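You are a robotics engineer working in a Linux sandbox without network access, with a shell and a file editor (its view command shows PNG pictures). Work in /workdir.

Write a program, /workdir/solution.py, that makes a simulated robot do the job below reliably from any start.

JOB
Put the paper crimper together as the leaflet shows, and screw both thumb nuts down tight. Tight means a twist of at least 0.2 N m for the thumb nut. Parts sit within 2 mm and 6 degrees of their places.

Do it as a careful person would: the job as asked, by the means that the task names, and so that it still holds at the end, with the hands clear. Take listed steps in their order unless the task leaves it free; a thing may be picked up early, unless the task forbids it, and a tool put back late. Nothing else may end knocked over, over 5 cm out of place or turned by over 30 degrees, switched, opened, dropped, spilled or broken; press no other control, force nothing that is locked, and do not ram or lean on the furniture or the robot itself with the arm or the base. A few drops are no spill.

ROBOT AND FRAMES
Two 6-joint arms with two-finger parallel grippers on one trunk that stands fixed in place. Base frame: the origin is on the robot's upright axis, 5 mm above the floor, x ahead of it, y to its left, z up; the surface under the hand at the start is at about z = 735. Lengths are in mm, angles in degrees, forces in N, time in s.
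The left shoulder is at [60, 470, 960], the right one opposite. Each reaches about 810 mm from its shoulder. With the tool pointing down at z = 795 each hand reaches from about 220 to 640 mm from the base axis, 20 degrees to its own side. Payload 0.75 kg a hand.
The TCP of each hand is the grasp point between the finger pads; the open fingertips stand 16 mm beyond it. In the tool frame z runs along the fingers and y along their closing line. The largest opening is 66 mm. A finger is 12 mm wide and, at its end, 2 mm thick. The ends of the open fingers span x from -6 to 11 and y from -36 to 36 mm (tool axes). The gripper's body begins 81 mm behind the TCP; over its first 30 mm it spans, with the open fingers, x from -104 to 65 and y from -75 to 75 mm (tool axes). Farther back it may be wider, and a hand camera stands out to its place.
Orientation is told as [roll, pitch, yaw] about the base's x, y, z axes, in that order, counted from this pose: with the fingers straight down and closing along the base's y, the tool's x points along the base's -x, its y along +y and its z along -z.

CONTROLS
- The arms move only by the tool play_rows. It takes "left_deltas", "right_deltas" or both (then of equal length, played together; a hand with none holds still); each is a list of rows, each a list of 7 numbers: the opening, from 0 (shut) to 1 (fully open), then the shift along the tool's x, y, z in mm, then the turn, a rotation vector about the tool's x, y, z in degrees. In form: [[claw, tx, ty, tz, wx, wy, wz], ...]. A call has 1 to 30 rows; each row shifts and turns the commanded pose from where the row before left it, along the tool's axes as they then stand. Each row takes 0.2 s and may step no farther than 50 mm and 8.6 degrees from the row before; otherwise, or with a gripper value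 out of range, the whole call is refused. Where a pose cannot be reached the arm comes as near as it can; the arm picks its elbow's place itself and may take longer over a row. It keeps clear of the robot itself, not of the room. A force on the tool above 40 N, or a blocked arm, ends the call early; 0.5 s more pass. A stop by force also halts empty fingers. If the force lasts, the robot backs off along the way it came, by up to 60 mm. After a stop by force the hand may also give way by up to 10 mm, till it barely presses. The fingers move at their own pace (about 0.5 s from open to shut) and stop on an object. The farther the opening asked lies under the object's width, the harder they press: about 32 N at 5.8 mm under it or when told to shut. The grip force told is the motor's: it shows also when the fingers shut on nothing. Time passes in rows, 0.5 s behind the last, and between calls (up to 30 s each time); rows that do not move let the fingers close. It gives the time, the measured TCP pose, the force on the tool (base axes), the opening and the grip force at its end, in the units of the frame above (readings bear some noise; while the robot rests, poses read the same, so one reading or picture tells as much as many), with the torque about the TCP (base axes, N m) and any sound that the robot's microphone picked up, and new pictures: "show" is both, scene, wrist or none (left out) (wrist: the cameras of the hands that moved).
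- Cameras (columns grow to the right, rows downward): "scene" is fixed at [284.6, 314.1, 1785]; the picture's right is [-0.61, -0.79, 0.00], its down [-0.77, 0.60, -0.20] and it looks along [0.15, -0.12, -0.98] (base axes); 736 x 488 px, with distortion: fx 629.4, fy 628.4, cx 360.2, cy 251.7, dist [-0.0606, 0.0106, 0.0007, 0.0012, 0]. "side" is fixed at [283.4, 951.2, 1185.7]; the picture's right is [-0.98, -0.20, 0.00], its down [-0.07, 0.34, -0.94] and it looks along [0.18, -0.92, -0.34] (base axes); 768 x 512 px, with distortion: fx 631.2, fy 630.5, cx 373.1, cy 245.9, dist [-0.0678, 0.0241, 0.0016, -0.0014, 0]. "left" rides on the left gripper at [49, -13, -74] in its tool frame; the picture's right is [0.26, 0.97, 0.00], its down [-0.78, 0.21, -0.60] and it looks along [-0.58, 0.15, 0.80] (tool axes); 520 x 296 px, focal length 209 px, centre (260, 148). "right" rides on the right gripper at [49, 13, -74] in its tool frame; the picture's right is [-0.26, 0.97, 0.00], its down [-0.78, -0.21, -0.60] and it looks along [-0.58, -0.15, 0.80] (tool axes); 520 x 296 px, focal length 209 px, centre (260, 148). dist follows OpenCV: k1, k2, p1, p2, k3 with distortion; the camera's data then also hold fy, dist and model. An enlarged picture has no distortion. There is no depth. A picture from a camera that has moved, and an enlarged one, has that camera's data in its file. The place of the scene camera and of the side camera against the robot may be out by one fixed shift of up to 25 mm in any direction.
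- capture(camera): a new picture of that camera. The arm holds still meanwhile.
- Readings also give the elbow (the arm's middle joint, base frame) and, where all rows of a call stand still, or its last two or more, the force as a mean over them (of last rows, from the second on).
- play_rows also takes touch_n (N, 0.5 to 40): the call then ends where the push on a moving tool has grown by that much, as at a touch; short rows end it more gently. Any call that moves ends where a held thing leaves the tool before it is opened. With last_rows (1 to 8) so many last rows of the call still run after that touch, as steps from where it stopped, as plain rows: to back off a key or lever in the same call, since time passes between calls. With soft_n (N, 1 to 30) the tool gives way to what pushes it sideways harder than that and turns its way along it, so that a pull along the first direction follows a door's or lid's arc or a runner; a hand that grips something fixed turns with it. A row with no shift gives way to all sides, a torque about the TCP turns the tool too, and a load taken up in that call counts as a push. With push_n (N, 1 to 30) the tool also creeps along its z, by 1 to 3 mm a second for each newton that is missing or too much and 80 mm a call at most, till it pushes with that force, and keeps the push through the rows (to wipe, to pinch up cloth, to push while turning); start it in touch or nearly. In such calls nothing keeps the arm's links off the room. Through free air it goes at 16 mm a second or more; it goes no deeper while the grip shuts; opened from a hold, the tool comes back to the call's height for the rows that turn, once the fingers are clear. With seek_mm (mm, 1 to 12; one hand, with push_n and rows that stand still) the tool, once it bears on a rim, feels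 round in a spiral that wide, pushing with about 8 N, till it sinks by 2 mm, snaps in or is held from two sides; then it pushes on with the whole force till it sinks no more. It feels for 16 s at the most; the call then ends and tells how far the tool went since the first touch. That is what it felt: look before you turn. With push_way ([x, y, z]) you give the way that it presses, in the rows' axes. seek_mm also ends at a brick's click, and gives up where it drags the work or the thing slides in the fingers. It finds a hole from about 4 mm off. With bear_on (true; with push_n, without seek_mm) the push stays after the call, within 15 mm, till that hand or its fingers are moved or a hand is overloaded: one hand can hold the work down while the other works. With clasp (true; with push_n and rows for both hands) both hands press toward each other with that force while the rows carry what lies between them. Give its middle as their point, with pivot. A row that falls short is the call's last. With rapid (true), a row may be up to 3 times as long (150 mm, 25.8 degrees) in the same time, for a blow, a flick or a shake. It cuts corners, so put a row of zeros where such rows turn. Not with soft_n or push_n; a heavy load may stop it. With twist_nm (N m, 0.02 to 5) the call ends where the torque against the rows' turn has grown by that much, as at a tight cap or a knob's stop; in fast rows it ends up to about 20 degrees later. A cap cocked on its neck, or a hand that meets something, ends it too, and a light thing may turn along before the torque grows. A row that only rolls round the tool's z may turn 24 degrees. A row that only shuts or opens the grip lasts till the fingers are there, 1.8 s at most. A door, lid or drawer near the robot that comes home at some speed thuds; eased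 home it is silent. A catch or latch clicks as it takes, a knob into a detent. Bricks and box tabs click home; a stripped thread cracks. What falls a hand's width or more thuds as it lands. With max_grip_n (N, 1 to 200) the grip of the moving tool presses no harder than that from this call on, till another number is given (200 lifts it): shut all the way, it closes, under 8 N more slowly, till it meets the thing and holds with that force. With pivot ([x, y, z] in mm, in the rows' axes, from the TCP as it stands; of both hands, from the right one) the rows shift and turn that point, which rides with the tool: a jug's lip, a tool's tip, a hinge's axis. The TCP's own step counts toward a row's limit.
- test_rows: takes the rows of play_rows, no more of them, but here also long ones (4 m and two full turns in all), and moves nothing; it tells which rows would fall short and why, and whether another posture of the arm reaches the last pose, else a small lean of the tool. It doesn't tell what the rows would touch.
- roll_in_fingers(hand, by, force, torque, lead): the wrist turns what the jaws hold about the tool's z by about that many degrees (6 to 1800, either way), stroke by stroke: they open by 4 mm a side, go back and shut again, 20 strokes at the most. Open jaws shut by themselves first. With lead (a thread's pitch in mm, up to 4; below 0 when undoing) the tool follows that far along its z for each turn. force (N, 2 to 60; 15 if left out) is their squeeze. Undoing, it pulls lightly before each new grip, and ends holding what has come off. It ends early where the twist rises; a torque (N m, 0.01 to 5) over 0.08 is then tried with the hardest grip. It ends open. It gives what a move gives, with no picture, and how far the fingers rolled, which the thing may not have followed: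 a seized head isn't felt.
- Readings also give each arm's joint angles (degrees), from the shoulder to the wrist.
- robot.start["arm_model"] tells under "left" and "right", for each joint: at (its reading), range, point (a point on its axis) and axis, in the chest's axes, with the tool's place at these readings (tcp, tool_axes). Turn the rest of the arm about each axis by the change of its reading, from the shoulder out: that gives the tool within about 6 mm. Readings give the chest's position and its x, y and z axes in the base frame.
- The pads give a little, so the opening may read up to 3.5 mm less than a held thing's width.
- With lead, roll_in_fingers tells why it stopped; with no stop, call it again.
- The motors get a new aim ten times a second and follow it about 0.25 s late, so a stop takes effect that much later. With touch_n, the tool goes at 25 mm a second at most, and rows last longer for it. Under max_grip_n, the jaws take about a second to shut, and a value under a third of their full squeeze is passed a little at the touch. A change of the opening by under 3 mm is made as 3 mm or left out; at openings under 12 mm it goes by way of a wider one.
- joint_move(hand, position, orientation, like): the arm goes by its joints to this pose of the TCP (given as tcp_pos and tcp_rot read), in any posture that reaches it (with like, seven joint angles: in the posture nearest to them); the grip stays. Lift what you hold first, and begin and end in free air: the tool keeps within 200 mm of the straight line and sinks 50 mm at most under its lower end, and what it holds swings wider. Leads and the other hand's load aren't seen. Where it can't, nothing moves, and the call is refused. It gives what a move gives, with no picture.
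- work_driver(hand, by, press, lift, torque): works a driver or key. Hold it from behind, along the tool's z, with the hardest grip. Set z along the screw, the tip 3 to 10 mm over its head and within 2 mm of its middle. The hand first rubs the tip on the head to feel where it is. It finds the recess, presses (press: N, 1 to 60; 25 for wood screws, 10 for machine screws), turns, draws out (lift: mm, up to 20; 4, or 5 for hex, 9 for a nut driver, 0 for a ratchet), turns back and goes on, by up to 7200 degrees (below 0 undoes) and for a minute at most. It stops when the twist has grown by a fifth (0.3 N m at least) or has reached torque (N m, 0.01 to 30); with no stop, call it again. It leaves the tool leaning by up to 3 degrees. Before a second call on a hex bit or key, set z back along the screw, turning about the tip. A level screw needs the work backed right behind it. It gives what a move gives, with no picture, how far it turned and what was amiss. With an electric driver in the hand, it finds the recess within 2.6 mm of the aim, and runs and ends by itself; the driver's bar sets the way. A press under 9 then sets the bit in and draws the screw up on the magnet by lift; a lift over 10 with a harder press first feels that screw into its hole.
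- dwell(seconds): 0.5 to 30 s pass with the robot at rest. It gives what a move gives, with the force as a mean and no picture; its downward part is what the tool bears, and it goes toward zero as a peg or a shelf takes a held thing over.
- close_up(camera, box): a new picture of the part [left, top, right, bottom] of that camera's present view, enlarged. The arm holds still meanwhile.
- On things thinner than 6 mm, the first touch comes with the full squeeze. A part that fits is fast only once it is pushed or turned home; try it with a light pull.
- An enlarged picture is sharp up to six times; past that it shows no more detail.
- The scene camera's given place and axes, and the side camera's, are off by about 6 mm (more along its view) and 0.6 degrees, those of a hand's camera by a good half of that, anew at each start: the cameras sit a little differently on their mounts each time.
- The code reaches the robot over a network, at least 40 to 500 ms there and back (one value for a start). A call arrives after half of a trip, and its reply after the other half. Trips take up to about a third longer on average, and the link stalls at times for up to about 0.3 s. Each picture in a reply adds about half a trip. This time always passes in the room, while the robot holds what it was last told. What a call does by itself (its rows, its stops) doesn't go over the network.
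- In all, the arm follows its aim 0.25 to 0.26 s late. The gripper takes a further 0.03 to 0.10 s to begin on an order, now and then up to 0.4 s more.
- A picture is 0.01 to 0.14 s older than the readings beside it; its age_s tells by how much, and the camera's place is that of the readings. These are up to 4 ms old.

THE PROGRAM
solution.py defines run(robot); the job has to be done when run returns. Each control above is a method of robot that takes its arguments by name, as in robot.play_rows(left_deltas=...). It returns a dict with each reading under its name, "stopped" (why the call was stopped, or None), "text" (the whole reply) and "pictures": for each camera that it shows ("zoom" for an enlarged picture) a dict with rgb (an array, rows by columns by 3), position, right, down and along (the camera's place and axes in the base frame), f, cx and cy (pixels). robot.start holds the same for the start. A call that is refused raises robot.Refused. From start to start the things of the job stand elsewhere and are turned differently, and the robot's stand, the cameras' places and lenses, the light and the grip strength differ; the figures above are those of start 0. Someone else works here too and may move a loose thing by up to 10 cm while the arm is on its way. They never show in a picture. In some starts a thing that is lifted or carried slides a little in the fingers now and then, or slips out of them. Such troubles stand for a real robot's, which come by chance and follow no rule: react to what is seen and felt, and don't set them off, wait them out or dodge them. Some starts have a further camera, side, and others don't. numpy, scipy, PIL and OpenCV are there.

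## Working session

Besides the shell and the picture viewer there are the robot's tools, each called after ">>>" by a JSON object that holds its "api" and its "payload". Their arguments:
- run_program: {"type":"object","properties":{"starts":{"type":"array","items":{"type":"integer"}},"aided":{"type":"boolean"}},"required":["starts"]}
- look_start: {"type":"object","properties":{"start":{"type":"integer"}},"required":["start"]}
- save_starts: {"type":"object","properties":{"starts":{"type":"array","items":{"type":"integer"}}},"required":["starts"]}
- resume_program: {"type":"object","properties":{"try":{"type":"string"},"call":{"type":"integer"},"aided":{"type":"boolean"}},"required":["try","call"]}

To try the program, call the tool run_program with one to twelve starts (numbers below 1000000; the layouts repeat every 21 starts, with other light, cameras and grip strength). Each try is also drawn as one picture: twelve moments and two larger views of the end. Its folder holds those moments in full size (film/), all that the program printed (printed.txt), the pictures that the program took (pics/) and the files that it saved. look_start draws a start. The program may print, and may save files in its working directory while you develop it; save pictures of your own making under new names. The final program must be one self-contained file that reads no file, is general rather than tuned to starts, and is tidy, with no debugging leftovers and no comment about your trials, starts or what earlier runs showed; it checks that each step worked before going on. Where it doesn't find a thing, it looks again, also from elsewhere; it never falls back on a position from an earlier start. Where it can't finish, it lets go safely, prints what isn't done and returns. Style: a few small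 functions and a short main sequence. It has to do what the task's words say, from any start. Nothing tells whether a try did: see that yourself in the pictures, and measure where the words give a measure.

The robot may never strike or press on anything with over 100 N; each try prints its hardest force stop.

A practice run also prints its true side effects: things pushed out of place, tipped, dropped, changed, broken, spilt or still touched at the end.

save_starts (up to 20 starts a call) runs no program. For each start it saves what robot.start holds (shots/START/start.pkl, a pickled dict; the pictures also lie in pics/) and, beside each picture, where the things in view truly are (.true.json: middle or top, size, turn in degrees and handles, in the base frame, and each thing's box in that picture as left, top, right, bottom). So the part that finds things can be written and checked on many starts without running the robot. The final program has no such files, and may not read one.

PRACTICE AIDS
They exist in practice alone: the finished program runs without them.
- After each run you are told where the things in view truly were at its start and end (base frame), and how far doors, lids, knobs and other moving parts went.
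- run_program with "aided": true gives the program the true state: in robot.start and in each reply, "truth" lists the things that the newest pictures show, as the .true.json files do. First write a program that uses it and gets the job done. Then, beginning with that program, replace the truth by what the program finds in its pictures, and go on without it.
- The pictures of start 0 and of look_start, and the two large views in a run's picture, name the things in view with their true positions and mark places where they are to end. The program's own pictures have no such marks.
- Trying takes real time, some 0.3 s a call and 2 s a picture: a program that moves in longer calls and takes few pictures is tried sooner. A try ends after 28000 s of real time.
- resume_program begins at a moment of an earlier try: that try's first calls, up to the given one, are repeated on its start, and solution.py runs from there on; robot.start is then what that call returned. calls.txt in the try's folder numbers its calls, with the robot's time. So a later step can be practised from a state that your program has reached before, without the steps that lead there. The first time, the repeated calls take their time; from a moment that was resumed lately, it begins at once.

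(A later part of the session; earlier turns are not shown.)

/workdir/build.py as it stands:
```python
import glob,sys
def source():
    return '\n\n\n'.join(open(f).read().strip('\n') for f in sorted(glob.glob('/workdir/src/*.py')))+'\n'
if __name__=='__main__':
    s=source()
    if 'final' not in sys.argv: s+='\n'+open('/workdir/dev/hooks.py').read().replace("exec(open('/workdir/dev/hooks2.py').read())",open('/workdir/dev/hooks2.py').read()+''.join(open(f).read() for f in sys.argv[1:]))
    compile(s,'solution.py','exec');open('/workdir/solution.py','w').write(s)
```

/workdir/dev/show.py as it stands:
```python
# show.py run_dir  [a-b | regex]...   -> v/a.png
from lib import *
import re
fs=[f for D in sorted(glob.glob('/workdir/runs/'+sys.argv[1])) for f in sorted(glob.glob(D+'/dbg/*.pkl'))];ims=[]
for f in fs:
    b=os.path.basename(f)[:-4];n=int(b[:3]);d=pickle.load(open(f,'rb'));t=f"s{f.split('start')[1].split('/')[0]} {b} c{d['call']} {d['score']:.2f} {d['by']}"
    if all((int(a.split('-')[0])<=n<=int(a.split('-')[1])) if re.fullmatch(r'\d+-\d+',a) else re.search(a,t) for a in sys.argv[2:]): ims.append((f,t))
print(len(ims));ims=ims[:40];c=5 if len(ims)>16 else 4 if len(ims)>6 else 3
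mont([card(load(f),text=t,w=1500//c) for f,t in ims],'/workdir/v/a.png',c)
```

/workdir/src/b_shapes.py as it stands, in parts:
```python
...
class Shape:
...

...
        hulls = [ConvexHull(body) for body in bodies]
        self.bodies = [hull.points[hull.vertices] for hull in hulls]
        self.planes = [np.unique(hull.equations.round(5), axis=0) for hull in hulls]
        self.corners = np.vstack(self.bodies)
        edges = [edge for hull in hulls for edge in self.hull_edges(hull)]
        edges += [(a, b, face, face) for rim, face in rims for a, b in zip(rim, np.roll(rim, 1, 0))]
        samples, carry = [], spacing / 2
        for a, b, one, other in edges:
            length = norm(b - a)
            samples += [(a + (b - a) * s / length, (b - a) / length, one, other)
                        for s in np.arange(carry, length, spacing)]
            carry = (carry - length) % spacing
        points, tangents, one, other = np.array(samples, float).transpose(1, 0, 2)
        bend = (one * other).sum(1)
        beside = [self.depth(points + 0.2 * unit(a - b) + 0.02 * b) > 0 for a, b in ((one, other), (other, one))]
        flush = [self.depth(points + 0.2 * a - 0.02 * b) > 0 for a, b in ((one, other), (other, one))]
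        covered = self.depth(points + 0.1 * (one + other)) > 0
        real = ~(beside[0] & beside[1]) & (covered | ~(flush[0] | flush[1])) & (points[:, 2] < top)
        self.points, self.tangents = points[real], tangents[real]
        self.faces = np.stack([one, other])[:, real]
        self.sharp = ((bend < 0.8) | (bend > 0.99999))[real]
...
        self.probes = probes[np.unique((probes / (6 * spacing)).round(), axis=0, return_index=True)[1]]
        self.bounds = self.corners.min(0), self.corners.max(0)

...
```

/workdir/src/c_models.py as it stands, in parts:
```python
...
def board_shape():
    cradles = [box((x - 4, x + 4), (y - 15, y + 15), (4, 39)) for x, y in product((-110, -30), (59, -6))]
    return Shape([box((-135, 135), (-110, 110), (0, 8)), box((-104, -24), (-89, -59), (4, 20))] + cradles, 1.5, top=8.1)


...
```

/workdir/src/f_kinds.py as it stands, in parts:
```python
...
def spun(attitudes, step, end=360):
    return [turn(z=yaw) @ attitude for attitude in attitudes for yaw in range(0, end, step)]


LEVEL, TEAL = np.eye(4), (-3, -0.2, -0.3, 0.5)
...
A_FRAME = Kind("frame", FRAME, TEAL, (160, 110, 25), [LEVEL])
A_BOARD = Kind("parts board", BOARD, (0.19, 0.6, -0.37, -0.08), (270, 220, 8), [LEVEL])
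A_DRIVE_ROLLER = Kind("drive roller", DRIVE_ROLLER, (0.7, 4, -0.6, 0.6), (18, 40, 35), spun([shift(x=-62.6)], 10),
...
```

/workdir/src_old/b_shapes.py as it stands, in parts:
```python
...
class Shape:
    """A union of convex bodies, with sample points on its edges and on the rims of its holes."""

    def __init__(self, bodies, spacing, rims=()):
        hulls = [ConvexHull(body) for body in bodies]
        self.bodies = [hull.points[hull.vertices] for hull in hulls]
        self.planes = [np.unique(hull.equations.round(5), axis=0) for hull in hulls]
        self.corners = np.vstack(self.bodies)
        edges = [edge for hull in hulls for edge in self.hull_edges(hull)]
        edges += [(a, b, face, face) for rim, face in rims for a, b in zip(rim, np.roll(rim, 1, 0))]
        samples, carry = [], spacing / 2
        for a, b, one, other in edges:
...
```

View /workdir/v/a.png

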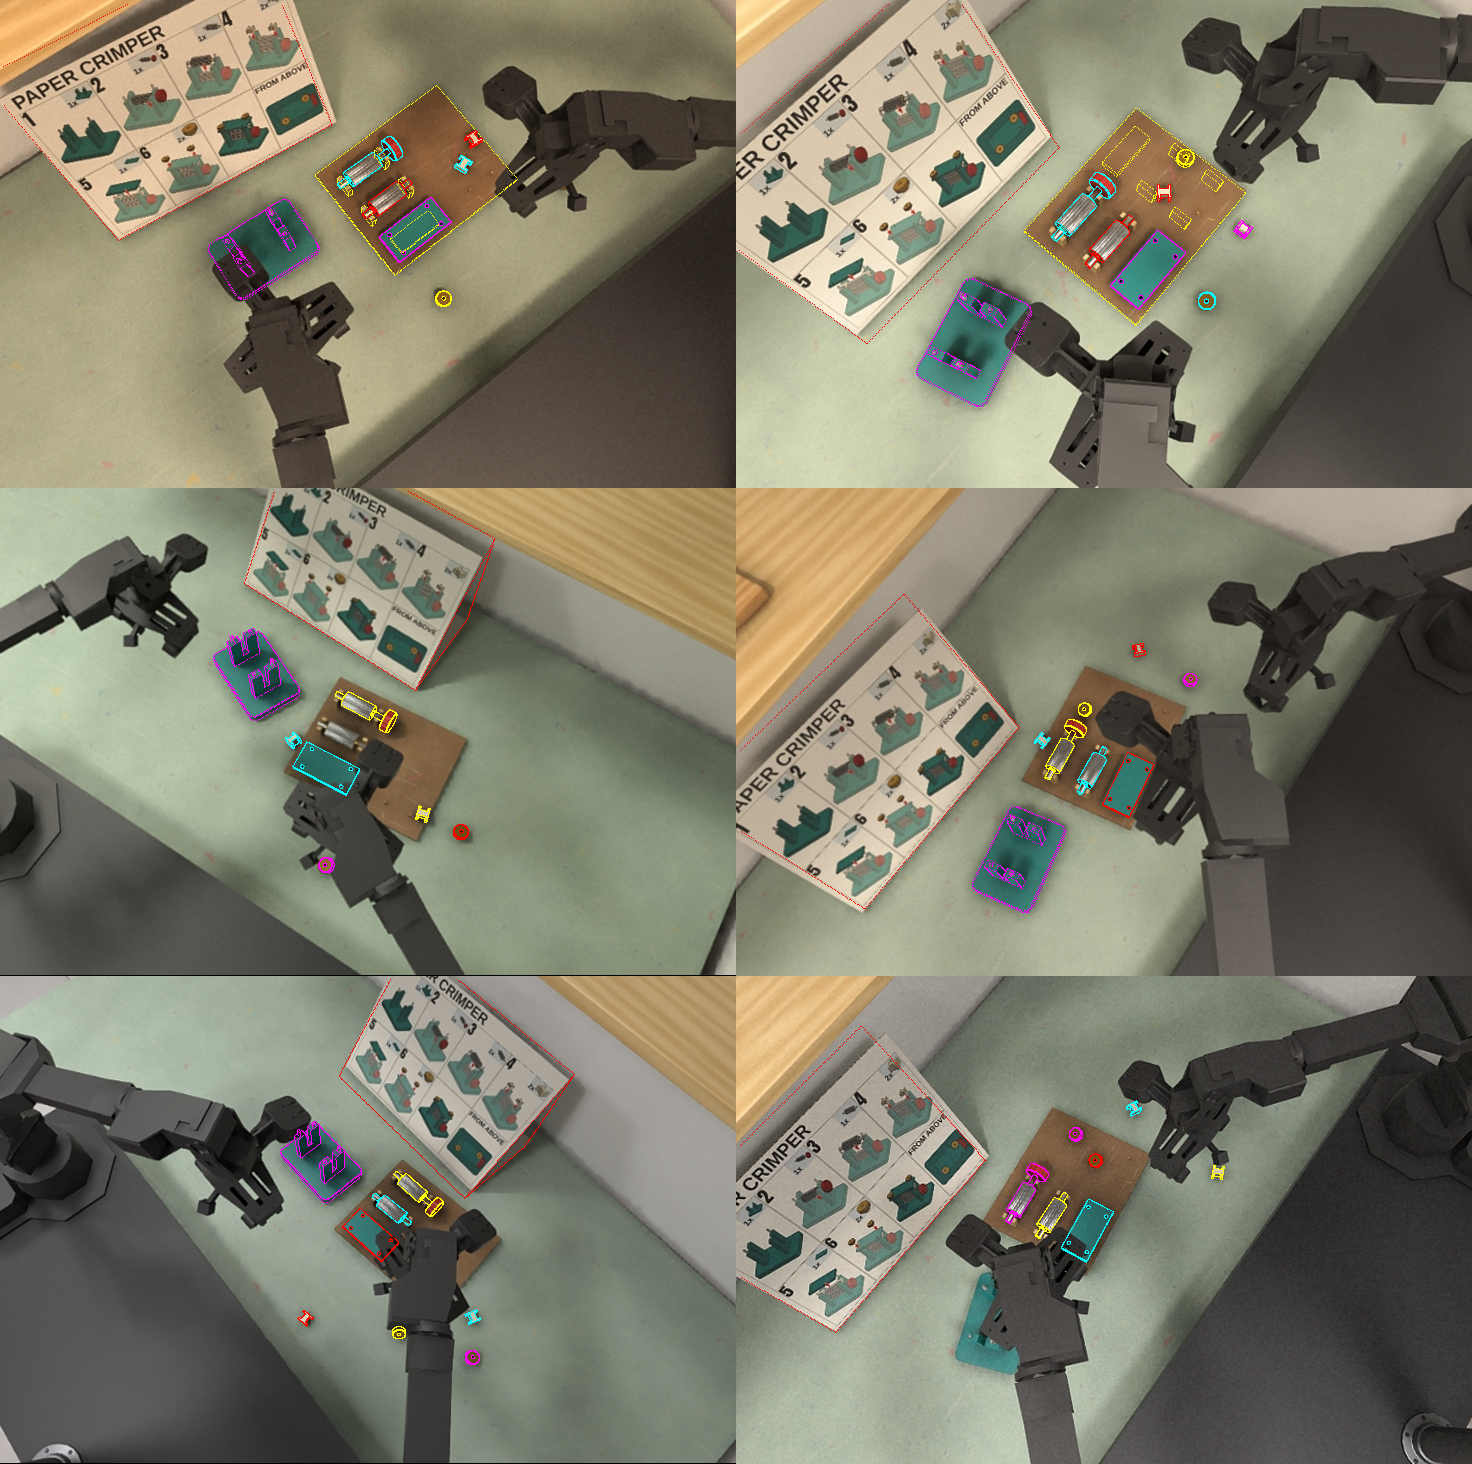

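```bash
cd /workdir && ls src dev && python - <<'E'
s=open('src/b_shapes.py').read()
s=s.replace('''    """A union of convex bodies, with sample points on its edges and on the rims of its holes."""

    def __init__(self, bodies, spacing, rims=()):''','''    """A union of convex bodies, with sample points on its edges (up to a top) and on the rims of its holes."""

    def __init__(self, bodies, spacing, rims=(), top=np.inf):''')
s=s.replace("(covered | ~(flush[0] | flush[1]))\n","(covered | ~(flush[0] | flush[1])) & (points[:, 2] < top)\n")
s=s.replace("probes = np.vstack([self.corners, self.points])","probes = np.vstack([self.corners, points])")
open('src/b_shapes.py','w').write(s)
s=open('src/c_models.py').read()
s=s.replace("(y - 15, y + 15), (8, 39))","(y - 15, y + 15), (4, 39))").replace("(-89, -59), (8, 20))] + cradles, 1.5)","(-89, -59), (4, 20))] + cradles, 1.5, top=8.1)")
open('src/c_models.py','w').write(s)
s=open('src/f_kinds.py').read()
s=s.replace("(270, 220, 8), spun([LEVEL], 180))","(270, 220, 8), [LEVEL])")
open('src/f_kinds.py','w').write(s)
E
python build.py
```

```text
dev:
__pycache__
base0.py
brd.py
cal.py
col.py
dims.py
dims2.py
eye.py
fing.py
hooks.py
hooks2.py
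kin.py
lag.py
lay.py
lib.py
noise.py
offline.py
plot.py
plot1.py
show.py

src:
a_geometry.py
b_shapes.py
c_models.py
d_vision.py
e_arm.py
f_kinds.py
g_cell.py
h_travel.py
z_main.py
```

>>> {"api": "run_program", "payload": {"starts": [0,1,6,8], "aided": true}}

```text
start 0: the program ran to its end; ended at 97 s after 90 calls; force stops 0; side effects: none; picture: runs/015_start0/film.png
truly, at the start (base frame, mm): crimper frame middle [562.0, 288.0, 794.0], turned -94.0 degrees; drive roller middle [565.0, 66.0, 767.0], turned 87.0 degrees; upper roller middle [500.0, 76.0, 767.0], turned -84.0 degrees; bearing block middle [497.0, -111.0, 751.0], turned -7.0 degrees; bearing block middle [472.0, -69.0, 751.0], turned -72.0 degrees; top plate middle [432.0, 70.0, 759.0], turned -90.0 degrees; thumb nut middle [315.0, 104.0, 743.0], turned -107.0 degrees; thumb nut middle [344.0, -187.0, 743.0], turned -148.0 degrees; crimper parts board middle [506.0, 6.0, 755.0], turned -90.0 degrees; crimper leaflet middle [793.0, 250.0, 868.0], turned -97.0 degrees
truly, at the end (base frame, mm): crimper frame middle [562.0, 288.0, 794.0], turned -94.0 degrees; drive roller middle [565.0, 66.0, 767.0], turned 87.0 degrees; upper roller middle [500.0, 76.0, 767.0], turned -84.0 degrees; bearing block middle [497.0, -111.0, 751.0], turned -7.0 degrees; bearing block middle [472.0, -69.0, 751.0], turned -72.0 degrees; top plate middle [432.0, 70.0, 759.0], turned -90.0 degrees; thumb nut middle [315.0, 104.0, 743.0], turned -107.0 degrees; thumb nut middle [344.0, -187.0, 743.0], turned -148.0 degrees

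start 1: the program ran to its end; ended at 108 s after 80 calls; force stops 0; side effects: none; picture: runs/015_start1/film.png
truly, at the start (base frame, mm): crimper frame middle [566.0, 90.0, 805.0], turned -77.0 degrees; drive roller middle [569.0, -154.0, 778.0], turned 86.0 degrees; upper roller middle [504.0, -142.0, 778.0], turned -93.0 degrees; bearing block middle [363.0, -290.0, 754.0], turned -177.0 degrees; bearing block middle [491.0, -258.0, 762.0], turned 39.0 degrees; top plate middle [436.0, -146.0, 770.0], turned -91.0 degrees; thumb nut middle [499.0, -324.0, 762.0], turned 5.0 degrees; thumb nut middle [341.0, -163.0, 754.0], turned 40.0 degrees; crimper parts board middle [508.0, -212.0, 765.0], turned -91.0 degrees
truly, at the end (base frame, mm): crimper frame middle [566.0, 90.0, 805.0], turned -77.0 degrees; drive roller middle [569.0, -154.0, 778.0], turned 86.0 degrees; upper roller middle [504.0, -142.0, 778.0], turned -93.0 degrees; bearing block middle [363.0, -290.0, 754.0], turned -177.0 degrees; bearing block middle [491.0, -258.0, 762.0], turned 39.0 degrees; top plate middle [436.0, -146.0, 770.0], turned -91.0 degrees; thumb nut middle [499.0, -324.0, 762.0], turned 5.0 degrees; thumb nut middle [341.0, -163.0, 754.0], turned 40.0 degrees; crimper parts board middle [508.0, -212.0, 765.0], turned -91.0 degrees

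start 6: the program ran to its end; ended at 114 s after 93 calls; force stops 0; side effects: none; picture: runs/015_start6/film.png
truly, at the start (base frame, mm): crimper frame middle [471.0, 233.0, 809.0], turned -98.0 degrees; drive roller middle [563.0, 47.0, 782.0], turned 89.0 degrees; upper roller middle [497.0, 57.0, 782.0], turned -95.0 degrees; bearing block middle [337.0, -28.0, 758.0], turned -165.0 degrees; bearing block middle [415.0, -163.0, 759.0], turned 141.0 degrees; top plate middle [429.0, 51.0, 774.0], turned -89.0 degrees; thumb nut middle [620.0, -218.0, 758.0], turned -85.0 degrees; thumb nut middle [622.0, -85.0, 761.0], turned 76.0 degrees; crimper parts board middle [503.0, -13.0, 769.0], turned -89.0 degrees
truly, at the end (base frame, mm): crimper frame middle [471.0, 233.0, 809.0], turned -98.0 degrees; drive roller middle [563.0, 47.0, 782.0], turned 89.0 degrees; upper roller middle [497.0, 57.0, 782.0], turned -95.0 degrees; bearing block middle [337.0, -28.0, 758.0], turned -165.0 degrees; bearing block middle [415.0, -163.0, 759.0], turned 141.0 degrees; top plate middle [429.0, 51.0, 774.0], turned -89.0 degrees; thumb nut middle [620.0, -218.0, 758.0], turned -85.0 degrees; thumb nut middle [622.0, -85.0, 761.0], turned 76.0 degrees

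start 8: the program ran to its end; ended at 128 s after 85 calls; force stops 0; side effects: none; picture: runs/015_start8/film.png
truly, at the start (base frame, mm): crimper frame middle [556.0, 181.0, 789.0], turned -57.0 degrees; drive roller middle [612.0, -57.0, 762.0], turned 92.0 degrees; upper roller middle [547.0, -51.0, 762.0], turned -90.0 degrees; bearing block middle [394.0, -17.0, 738.0], turned -83.0 degrees; bearing block middle [690.0, -183.0, 740.0], turned 94.0 degrees; top plate middle [479.0, -61.0, 754.0], turned -86.0 degrees; thumb nut middle [569.0, -176.0, 746.0], turned 120.0 degrees; thumb nut middle [265.0, -90.0, 738.0], turned 34.0 degrees; crimper parts board middle [557.0, -121.0, 750.0], turned -86.0 degrees
truly, at the end (base frame, mm): crimper frame middle [556.0, 181.0, 789.0], turned -57.0 degrees; drive roller middle [612.0, -57.0, 762.0], turned 92.0 degrees; upper roller middle [547.0, -51.0, 762.0], turned -90.0 degrees; bearing block middle [394.0, -17.0, 738.0], turned -83.0 degrees; bearing block middle [690.0, -183.0, 740.0], turned 94.0 degrees; top plate middle [479.0, -61.0, 754.0], turned -86.0 degrees; thumb nut middle [569.0, -176.0, 746.0], turned 120.0 degrees; thumb nut middle [265.0, -90.0, 738.0], turned 34.0 degrees
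```

```bash
cd /workdir && for d in $(ls -d runs/015*); do echo $d; tail -n +12 $d/log.txt; done
```

```text
runs/015_start0
[67] cal L [ 0.5  0.1 -0.  -1.2  0.9  0.4  0.   0.1] R [-0.1 -0.   0.2  0.3  0.3 -1.6  0.3 -0. ] table 734.1 scene [  6.5 -14.3  13.1   0.4   0.3  -0.4]
[90] search scene 6.0s
[90]    leaflet: [698.2 266.2 734. ] yaw -97.0 tilt 0.3
[90]    frame: [560.5 288.4 735.1] yaw -94.1 tilt 0.8 err [-2.2  0.2  0.4] true yaw -94.0 tilt 0
[90]    parts board: [503.4   8.1 740.9] yaw -89.3 tilt 1.6
[90]    drive roller: [562.1  77.5 771.9] yaw -89.1 tilt 3.1 err [-2.7  1.2  4.3] true yaw 87.0 tilt 90
[90]    upper roller: [554.9  82.  798.7] yaw -89.4 tilt 2.1 err [54.9  6.  31.7] true yaw -84.0 tilt 90
[90]    top plate: [429.7  70.9 761.8] yaw -89.2 tilt 5.5 err [-2.3  0.9  2.8] true yaw -90.0 tilt 0
[90]    thumb nut: [312.8 104.2 748.4] yaw 179.2 tilt 3.1 err [-2.2  0.2  5.5] true yaw -107.0 tilt 0
[90]    thumb nut: [ 342.1 -184.1  747.3] yaw 179.9 tilt 1.6 err [-1.9  2.9  4.4] true yaw -148.0 tilt 0
[90]    bearing block: [470.3 -67.8 752. ] yaw -71.6 tilt 1.0 err [-1.7  1.2  1. ] true yaw -72.0 tilt 0
[90]    bearing block: [ 495.1 -111.2  750. ] yaw 172.9 tilt 0.6 err [-1.9 -0.2 -1. ] true yaw -7.0 tilt 0
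[90] cpu 17.1
runs/015_start1
[63] cal L [-0.3  0.  -0.1  1.2 -1.8 -1.6  0.1  0. ] R [-0.6  0.2  0.1  1.7 -2.4  0.7  0.1  0.1] table 745.7 scene [-14.5  -7.7   7.3   0.3  -0.4  -0.3]
[80] search scene 5.8s
[80]    leaflet: [682.7 -14.4 742.9] yaw -93.0 tilt 0.1
[80]    frame: [573.   92.7 747.3] yaw -76.4 tilt 0.3 err [6.8 2.4 1.7] true yaw -77.0 tilt 0
[80]    parts board: [ 515.1 -208.8  747.1] yaw -91.3 tilt 0.3 err [7.  3.2 1.6] true yaw -91.0 tilt 0
[80]    drive roller: [ 577.1 -140.8  776.7] yaw -90.8 tilt 1.7 err [ 8.   2.8 -1.6] true yaw 86.0 tilt 90
[80]    upper roller: [ 514.6 -143.2  767.1] yaw -91.2 tilt 0.6 err [ 10.6  -1.2 -10.9] true yaw -93.0 tilt 90
[80]    top plate: [ 444.1 -144.   767.5] yaw -91.3 tilt 0.4 err [ 8.1  2.  -2.5] true yaw -91.0 tilt 0
[80]    thumb nut: [ 348.9 -159.3  761. ] yaw 179.7 tilt 1.1 err [7.9 3.7 7.1] true yaw 40.0 tilt 0
[80]    thumb nut: [ 506.4 -319.8  764.9] yaw 179.5 tilt 0.8 err [7.4 4.2 3. ] true yaw 5.0 tilt 0
[80]    bearing block: [ 498.7 -256.3  759.7] yaw -140.6 tilt 0.3 err [ 7.7  1.7 -2.3] true yaw 39.0 tilt 0
[80]    bearing block: [ 371.2 -287.7  751.9] yaw -176.7 tilt 179.6 err [ 8.2  2.3 -2.1] true yaw -177.0 tilt 180
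[80] cpu 16.0
runs/015_start6
[69] cal L [ 0.4 -0.1  0.  -3.6 -1.6 -2.4  0.2  0.1] R [-0.3  0.5  0.  -1.6  1.7  0.7  0.   0.1] table 750.0 scene [ 2.   1.6  1.8  0.  -0.   0.8]
[93] search scene 6.1s
[93]    leaflet: [679.1 232.5 746.6] yaw -95.4 tilt 0.3
[93]    frame: [473.8 226.7 753.5] yaw -98.9 tilt 0.4 err [ 2.3 -6.2  3.9] true yaw -98.0 tilt 0
[93]    parts board: [501.5 -20.3 751.3] yaw -90.5 tilt 2.1
[93]    drive roller: [563.7  50.4 781.5] yaw -90.2 tilt 0.6 err [ 0.7 -6.9 -0.6] true yaw 89.0 tilt 90
[93]    upper roller: [500.2  48.  774.9] yaw -90.1 tilt 0.4 err [ 3.2 -9.  -7.1] true yaw -95.0 tilt 90
[93]    top plate: [429.9  44.9 773.6] yaw -90.4 tilt 0.9 err [ 0.9 -6.1 -0.4] true yaw -89.0 tilt 0
[93]    thumb nut: [620.2 -95.1 761.8] yaw 12.1 tilt 55.2 err [ -1.7 -10.1   0.8] true yaw 76.0 tilt 56
[93]    thumb nut: [ 615.6 -227.3  760.4] yaw -179.7 tilt 2.1 err [-4.4 -9.3  2.5] true yaw -85.0 tilt 0
[93]    bearing block: [336.3 -33.1 757. ] yaw -166.0 tilt 0.2 err [-0.7 -5.1 -1. ] true yaw -165.0 tilt 0
[93]    bearing block: [ 412.4 -169.7  758.1] yaw -39.6 tilt 24.6 err [-2.6 -6.7 -0.9] true yaw 141.0 tilt 24
[93] cpu 16.2
runs/015_start8
[67] cal L [ 1.5 -0.3  0.2 -0.6  2.6 -0.4  0.2 -0. ] R [-0.  -0.2 -0.5  2.3 -2.   0.3  0.5  0.8] table 730.7 scene [ 0.3 -5.7  6.4 -0.2 -0.1 -1.3]
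[85] search scene 5.4s
[85]    leaflet: [710.3 133.6 730.3] yaw -91.0 tilt 0.6
[85]    frame: [554.2 192.8 730.4] yaw -55.3 tilt 0.7 err [-2.3 11.4  0.7] true yaw -57.0 tilt 0
[85]    parts board: [ 562.8 -109.7  739.4] yaw -84.4 tilt 0.6
[85]    drive roller: [615.  -32.3 766.7] yaw -85.2 tilt 0.9 err [ 3.9 14.4  4.5] true yaw 92.0 tilt 90
[85]    upper roller: [551.4 -40.  760.2] yaw -84.3 tilt 3.6 err [ 4.4 11.  -1.8] true yaw -90.0 tilt 90
[85]    top plate: [483.5 -51.7 752.7] yaw -84.4 tilt 0.7 err [ 4.5  9.3 -1.3] true yaw -86.0 tilt 0
[85]    thumb nut: [271.7 -85.6 744.7] yaw -180.0 tilt 3.6 err [6.7 4.4 6.8] true yaw 34.0 tilt 0
[85]    thumb nut: [ 574.1 -162.3  758.6] yaw 179.9 tilt 0.8 err [ 5.1 13.7 12.7] true yaw 120.0 tilt 0
[85]    bearing block: [396.9  -9.9 737.8] yaw -81.9 tilt 2.8 err [ 2.9  7.1 -0.2] true yaw -83.0 tilt 0
[85]    bearing block: [ 697.3 -167.8  739.5] yaw -2.5 tilt 88.1 err [ 7.3 15.2 -0.5] true yaw 94.0 tilt 90
[85] cpu 15.7
```

```bash
cd /workdir/dev && python show.py '015_start0' 15-60
```

```text
39
```

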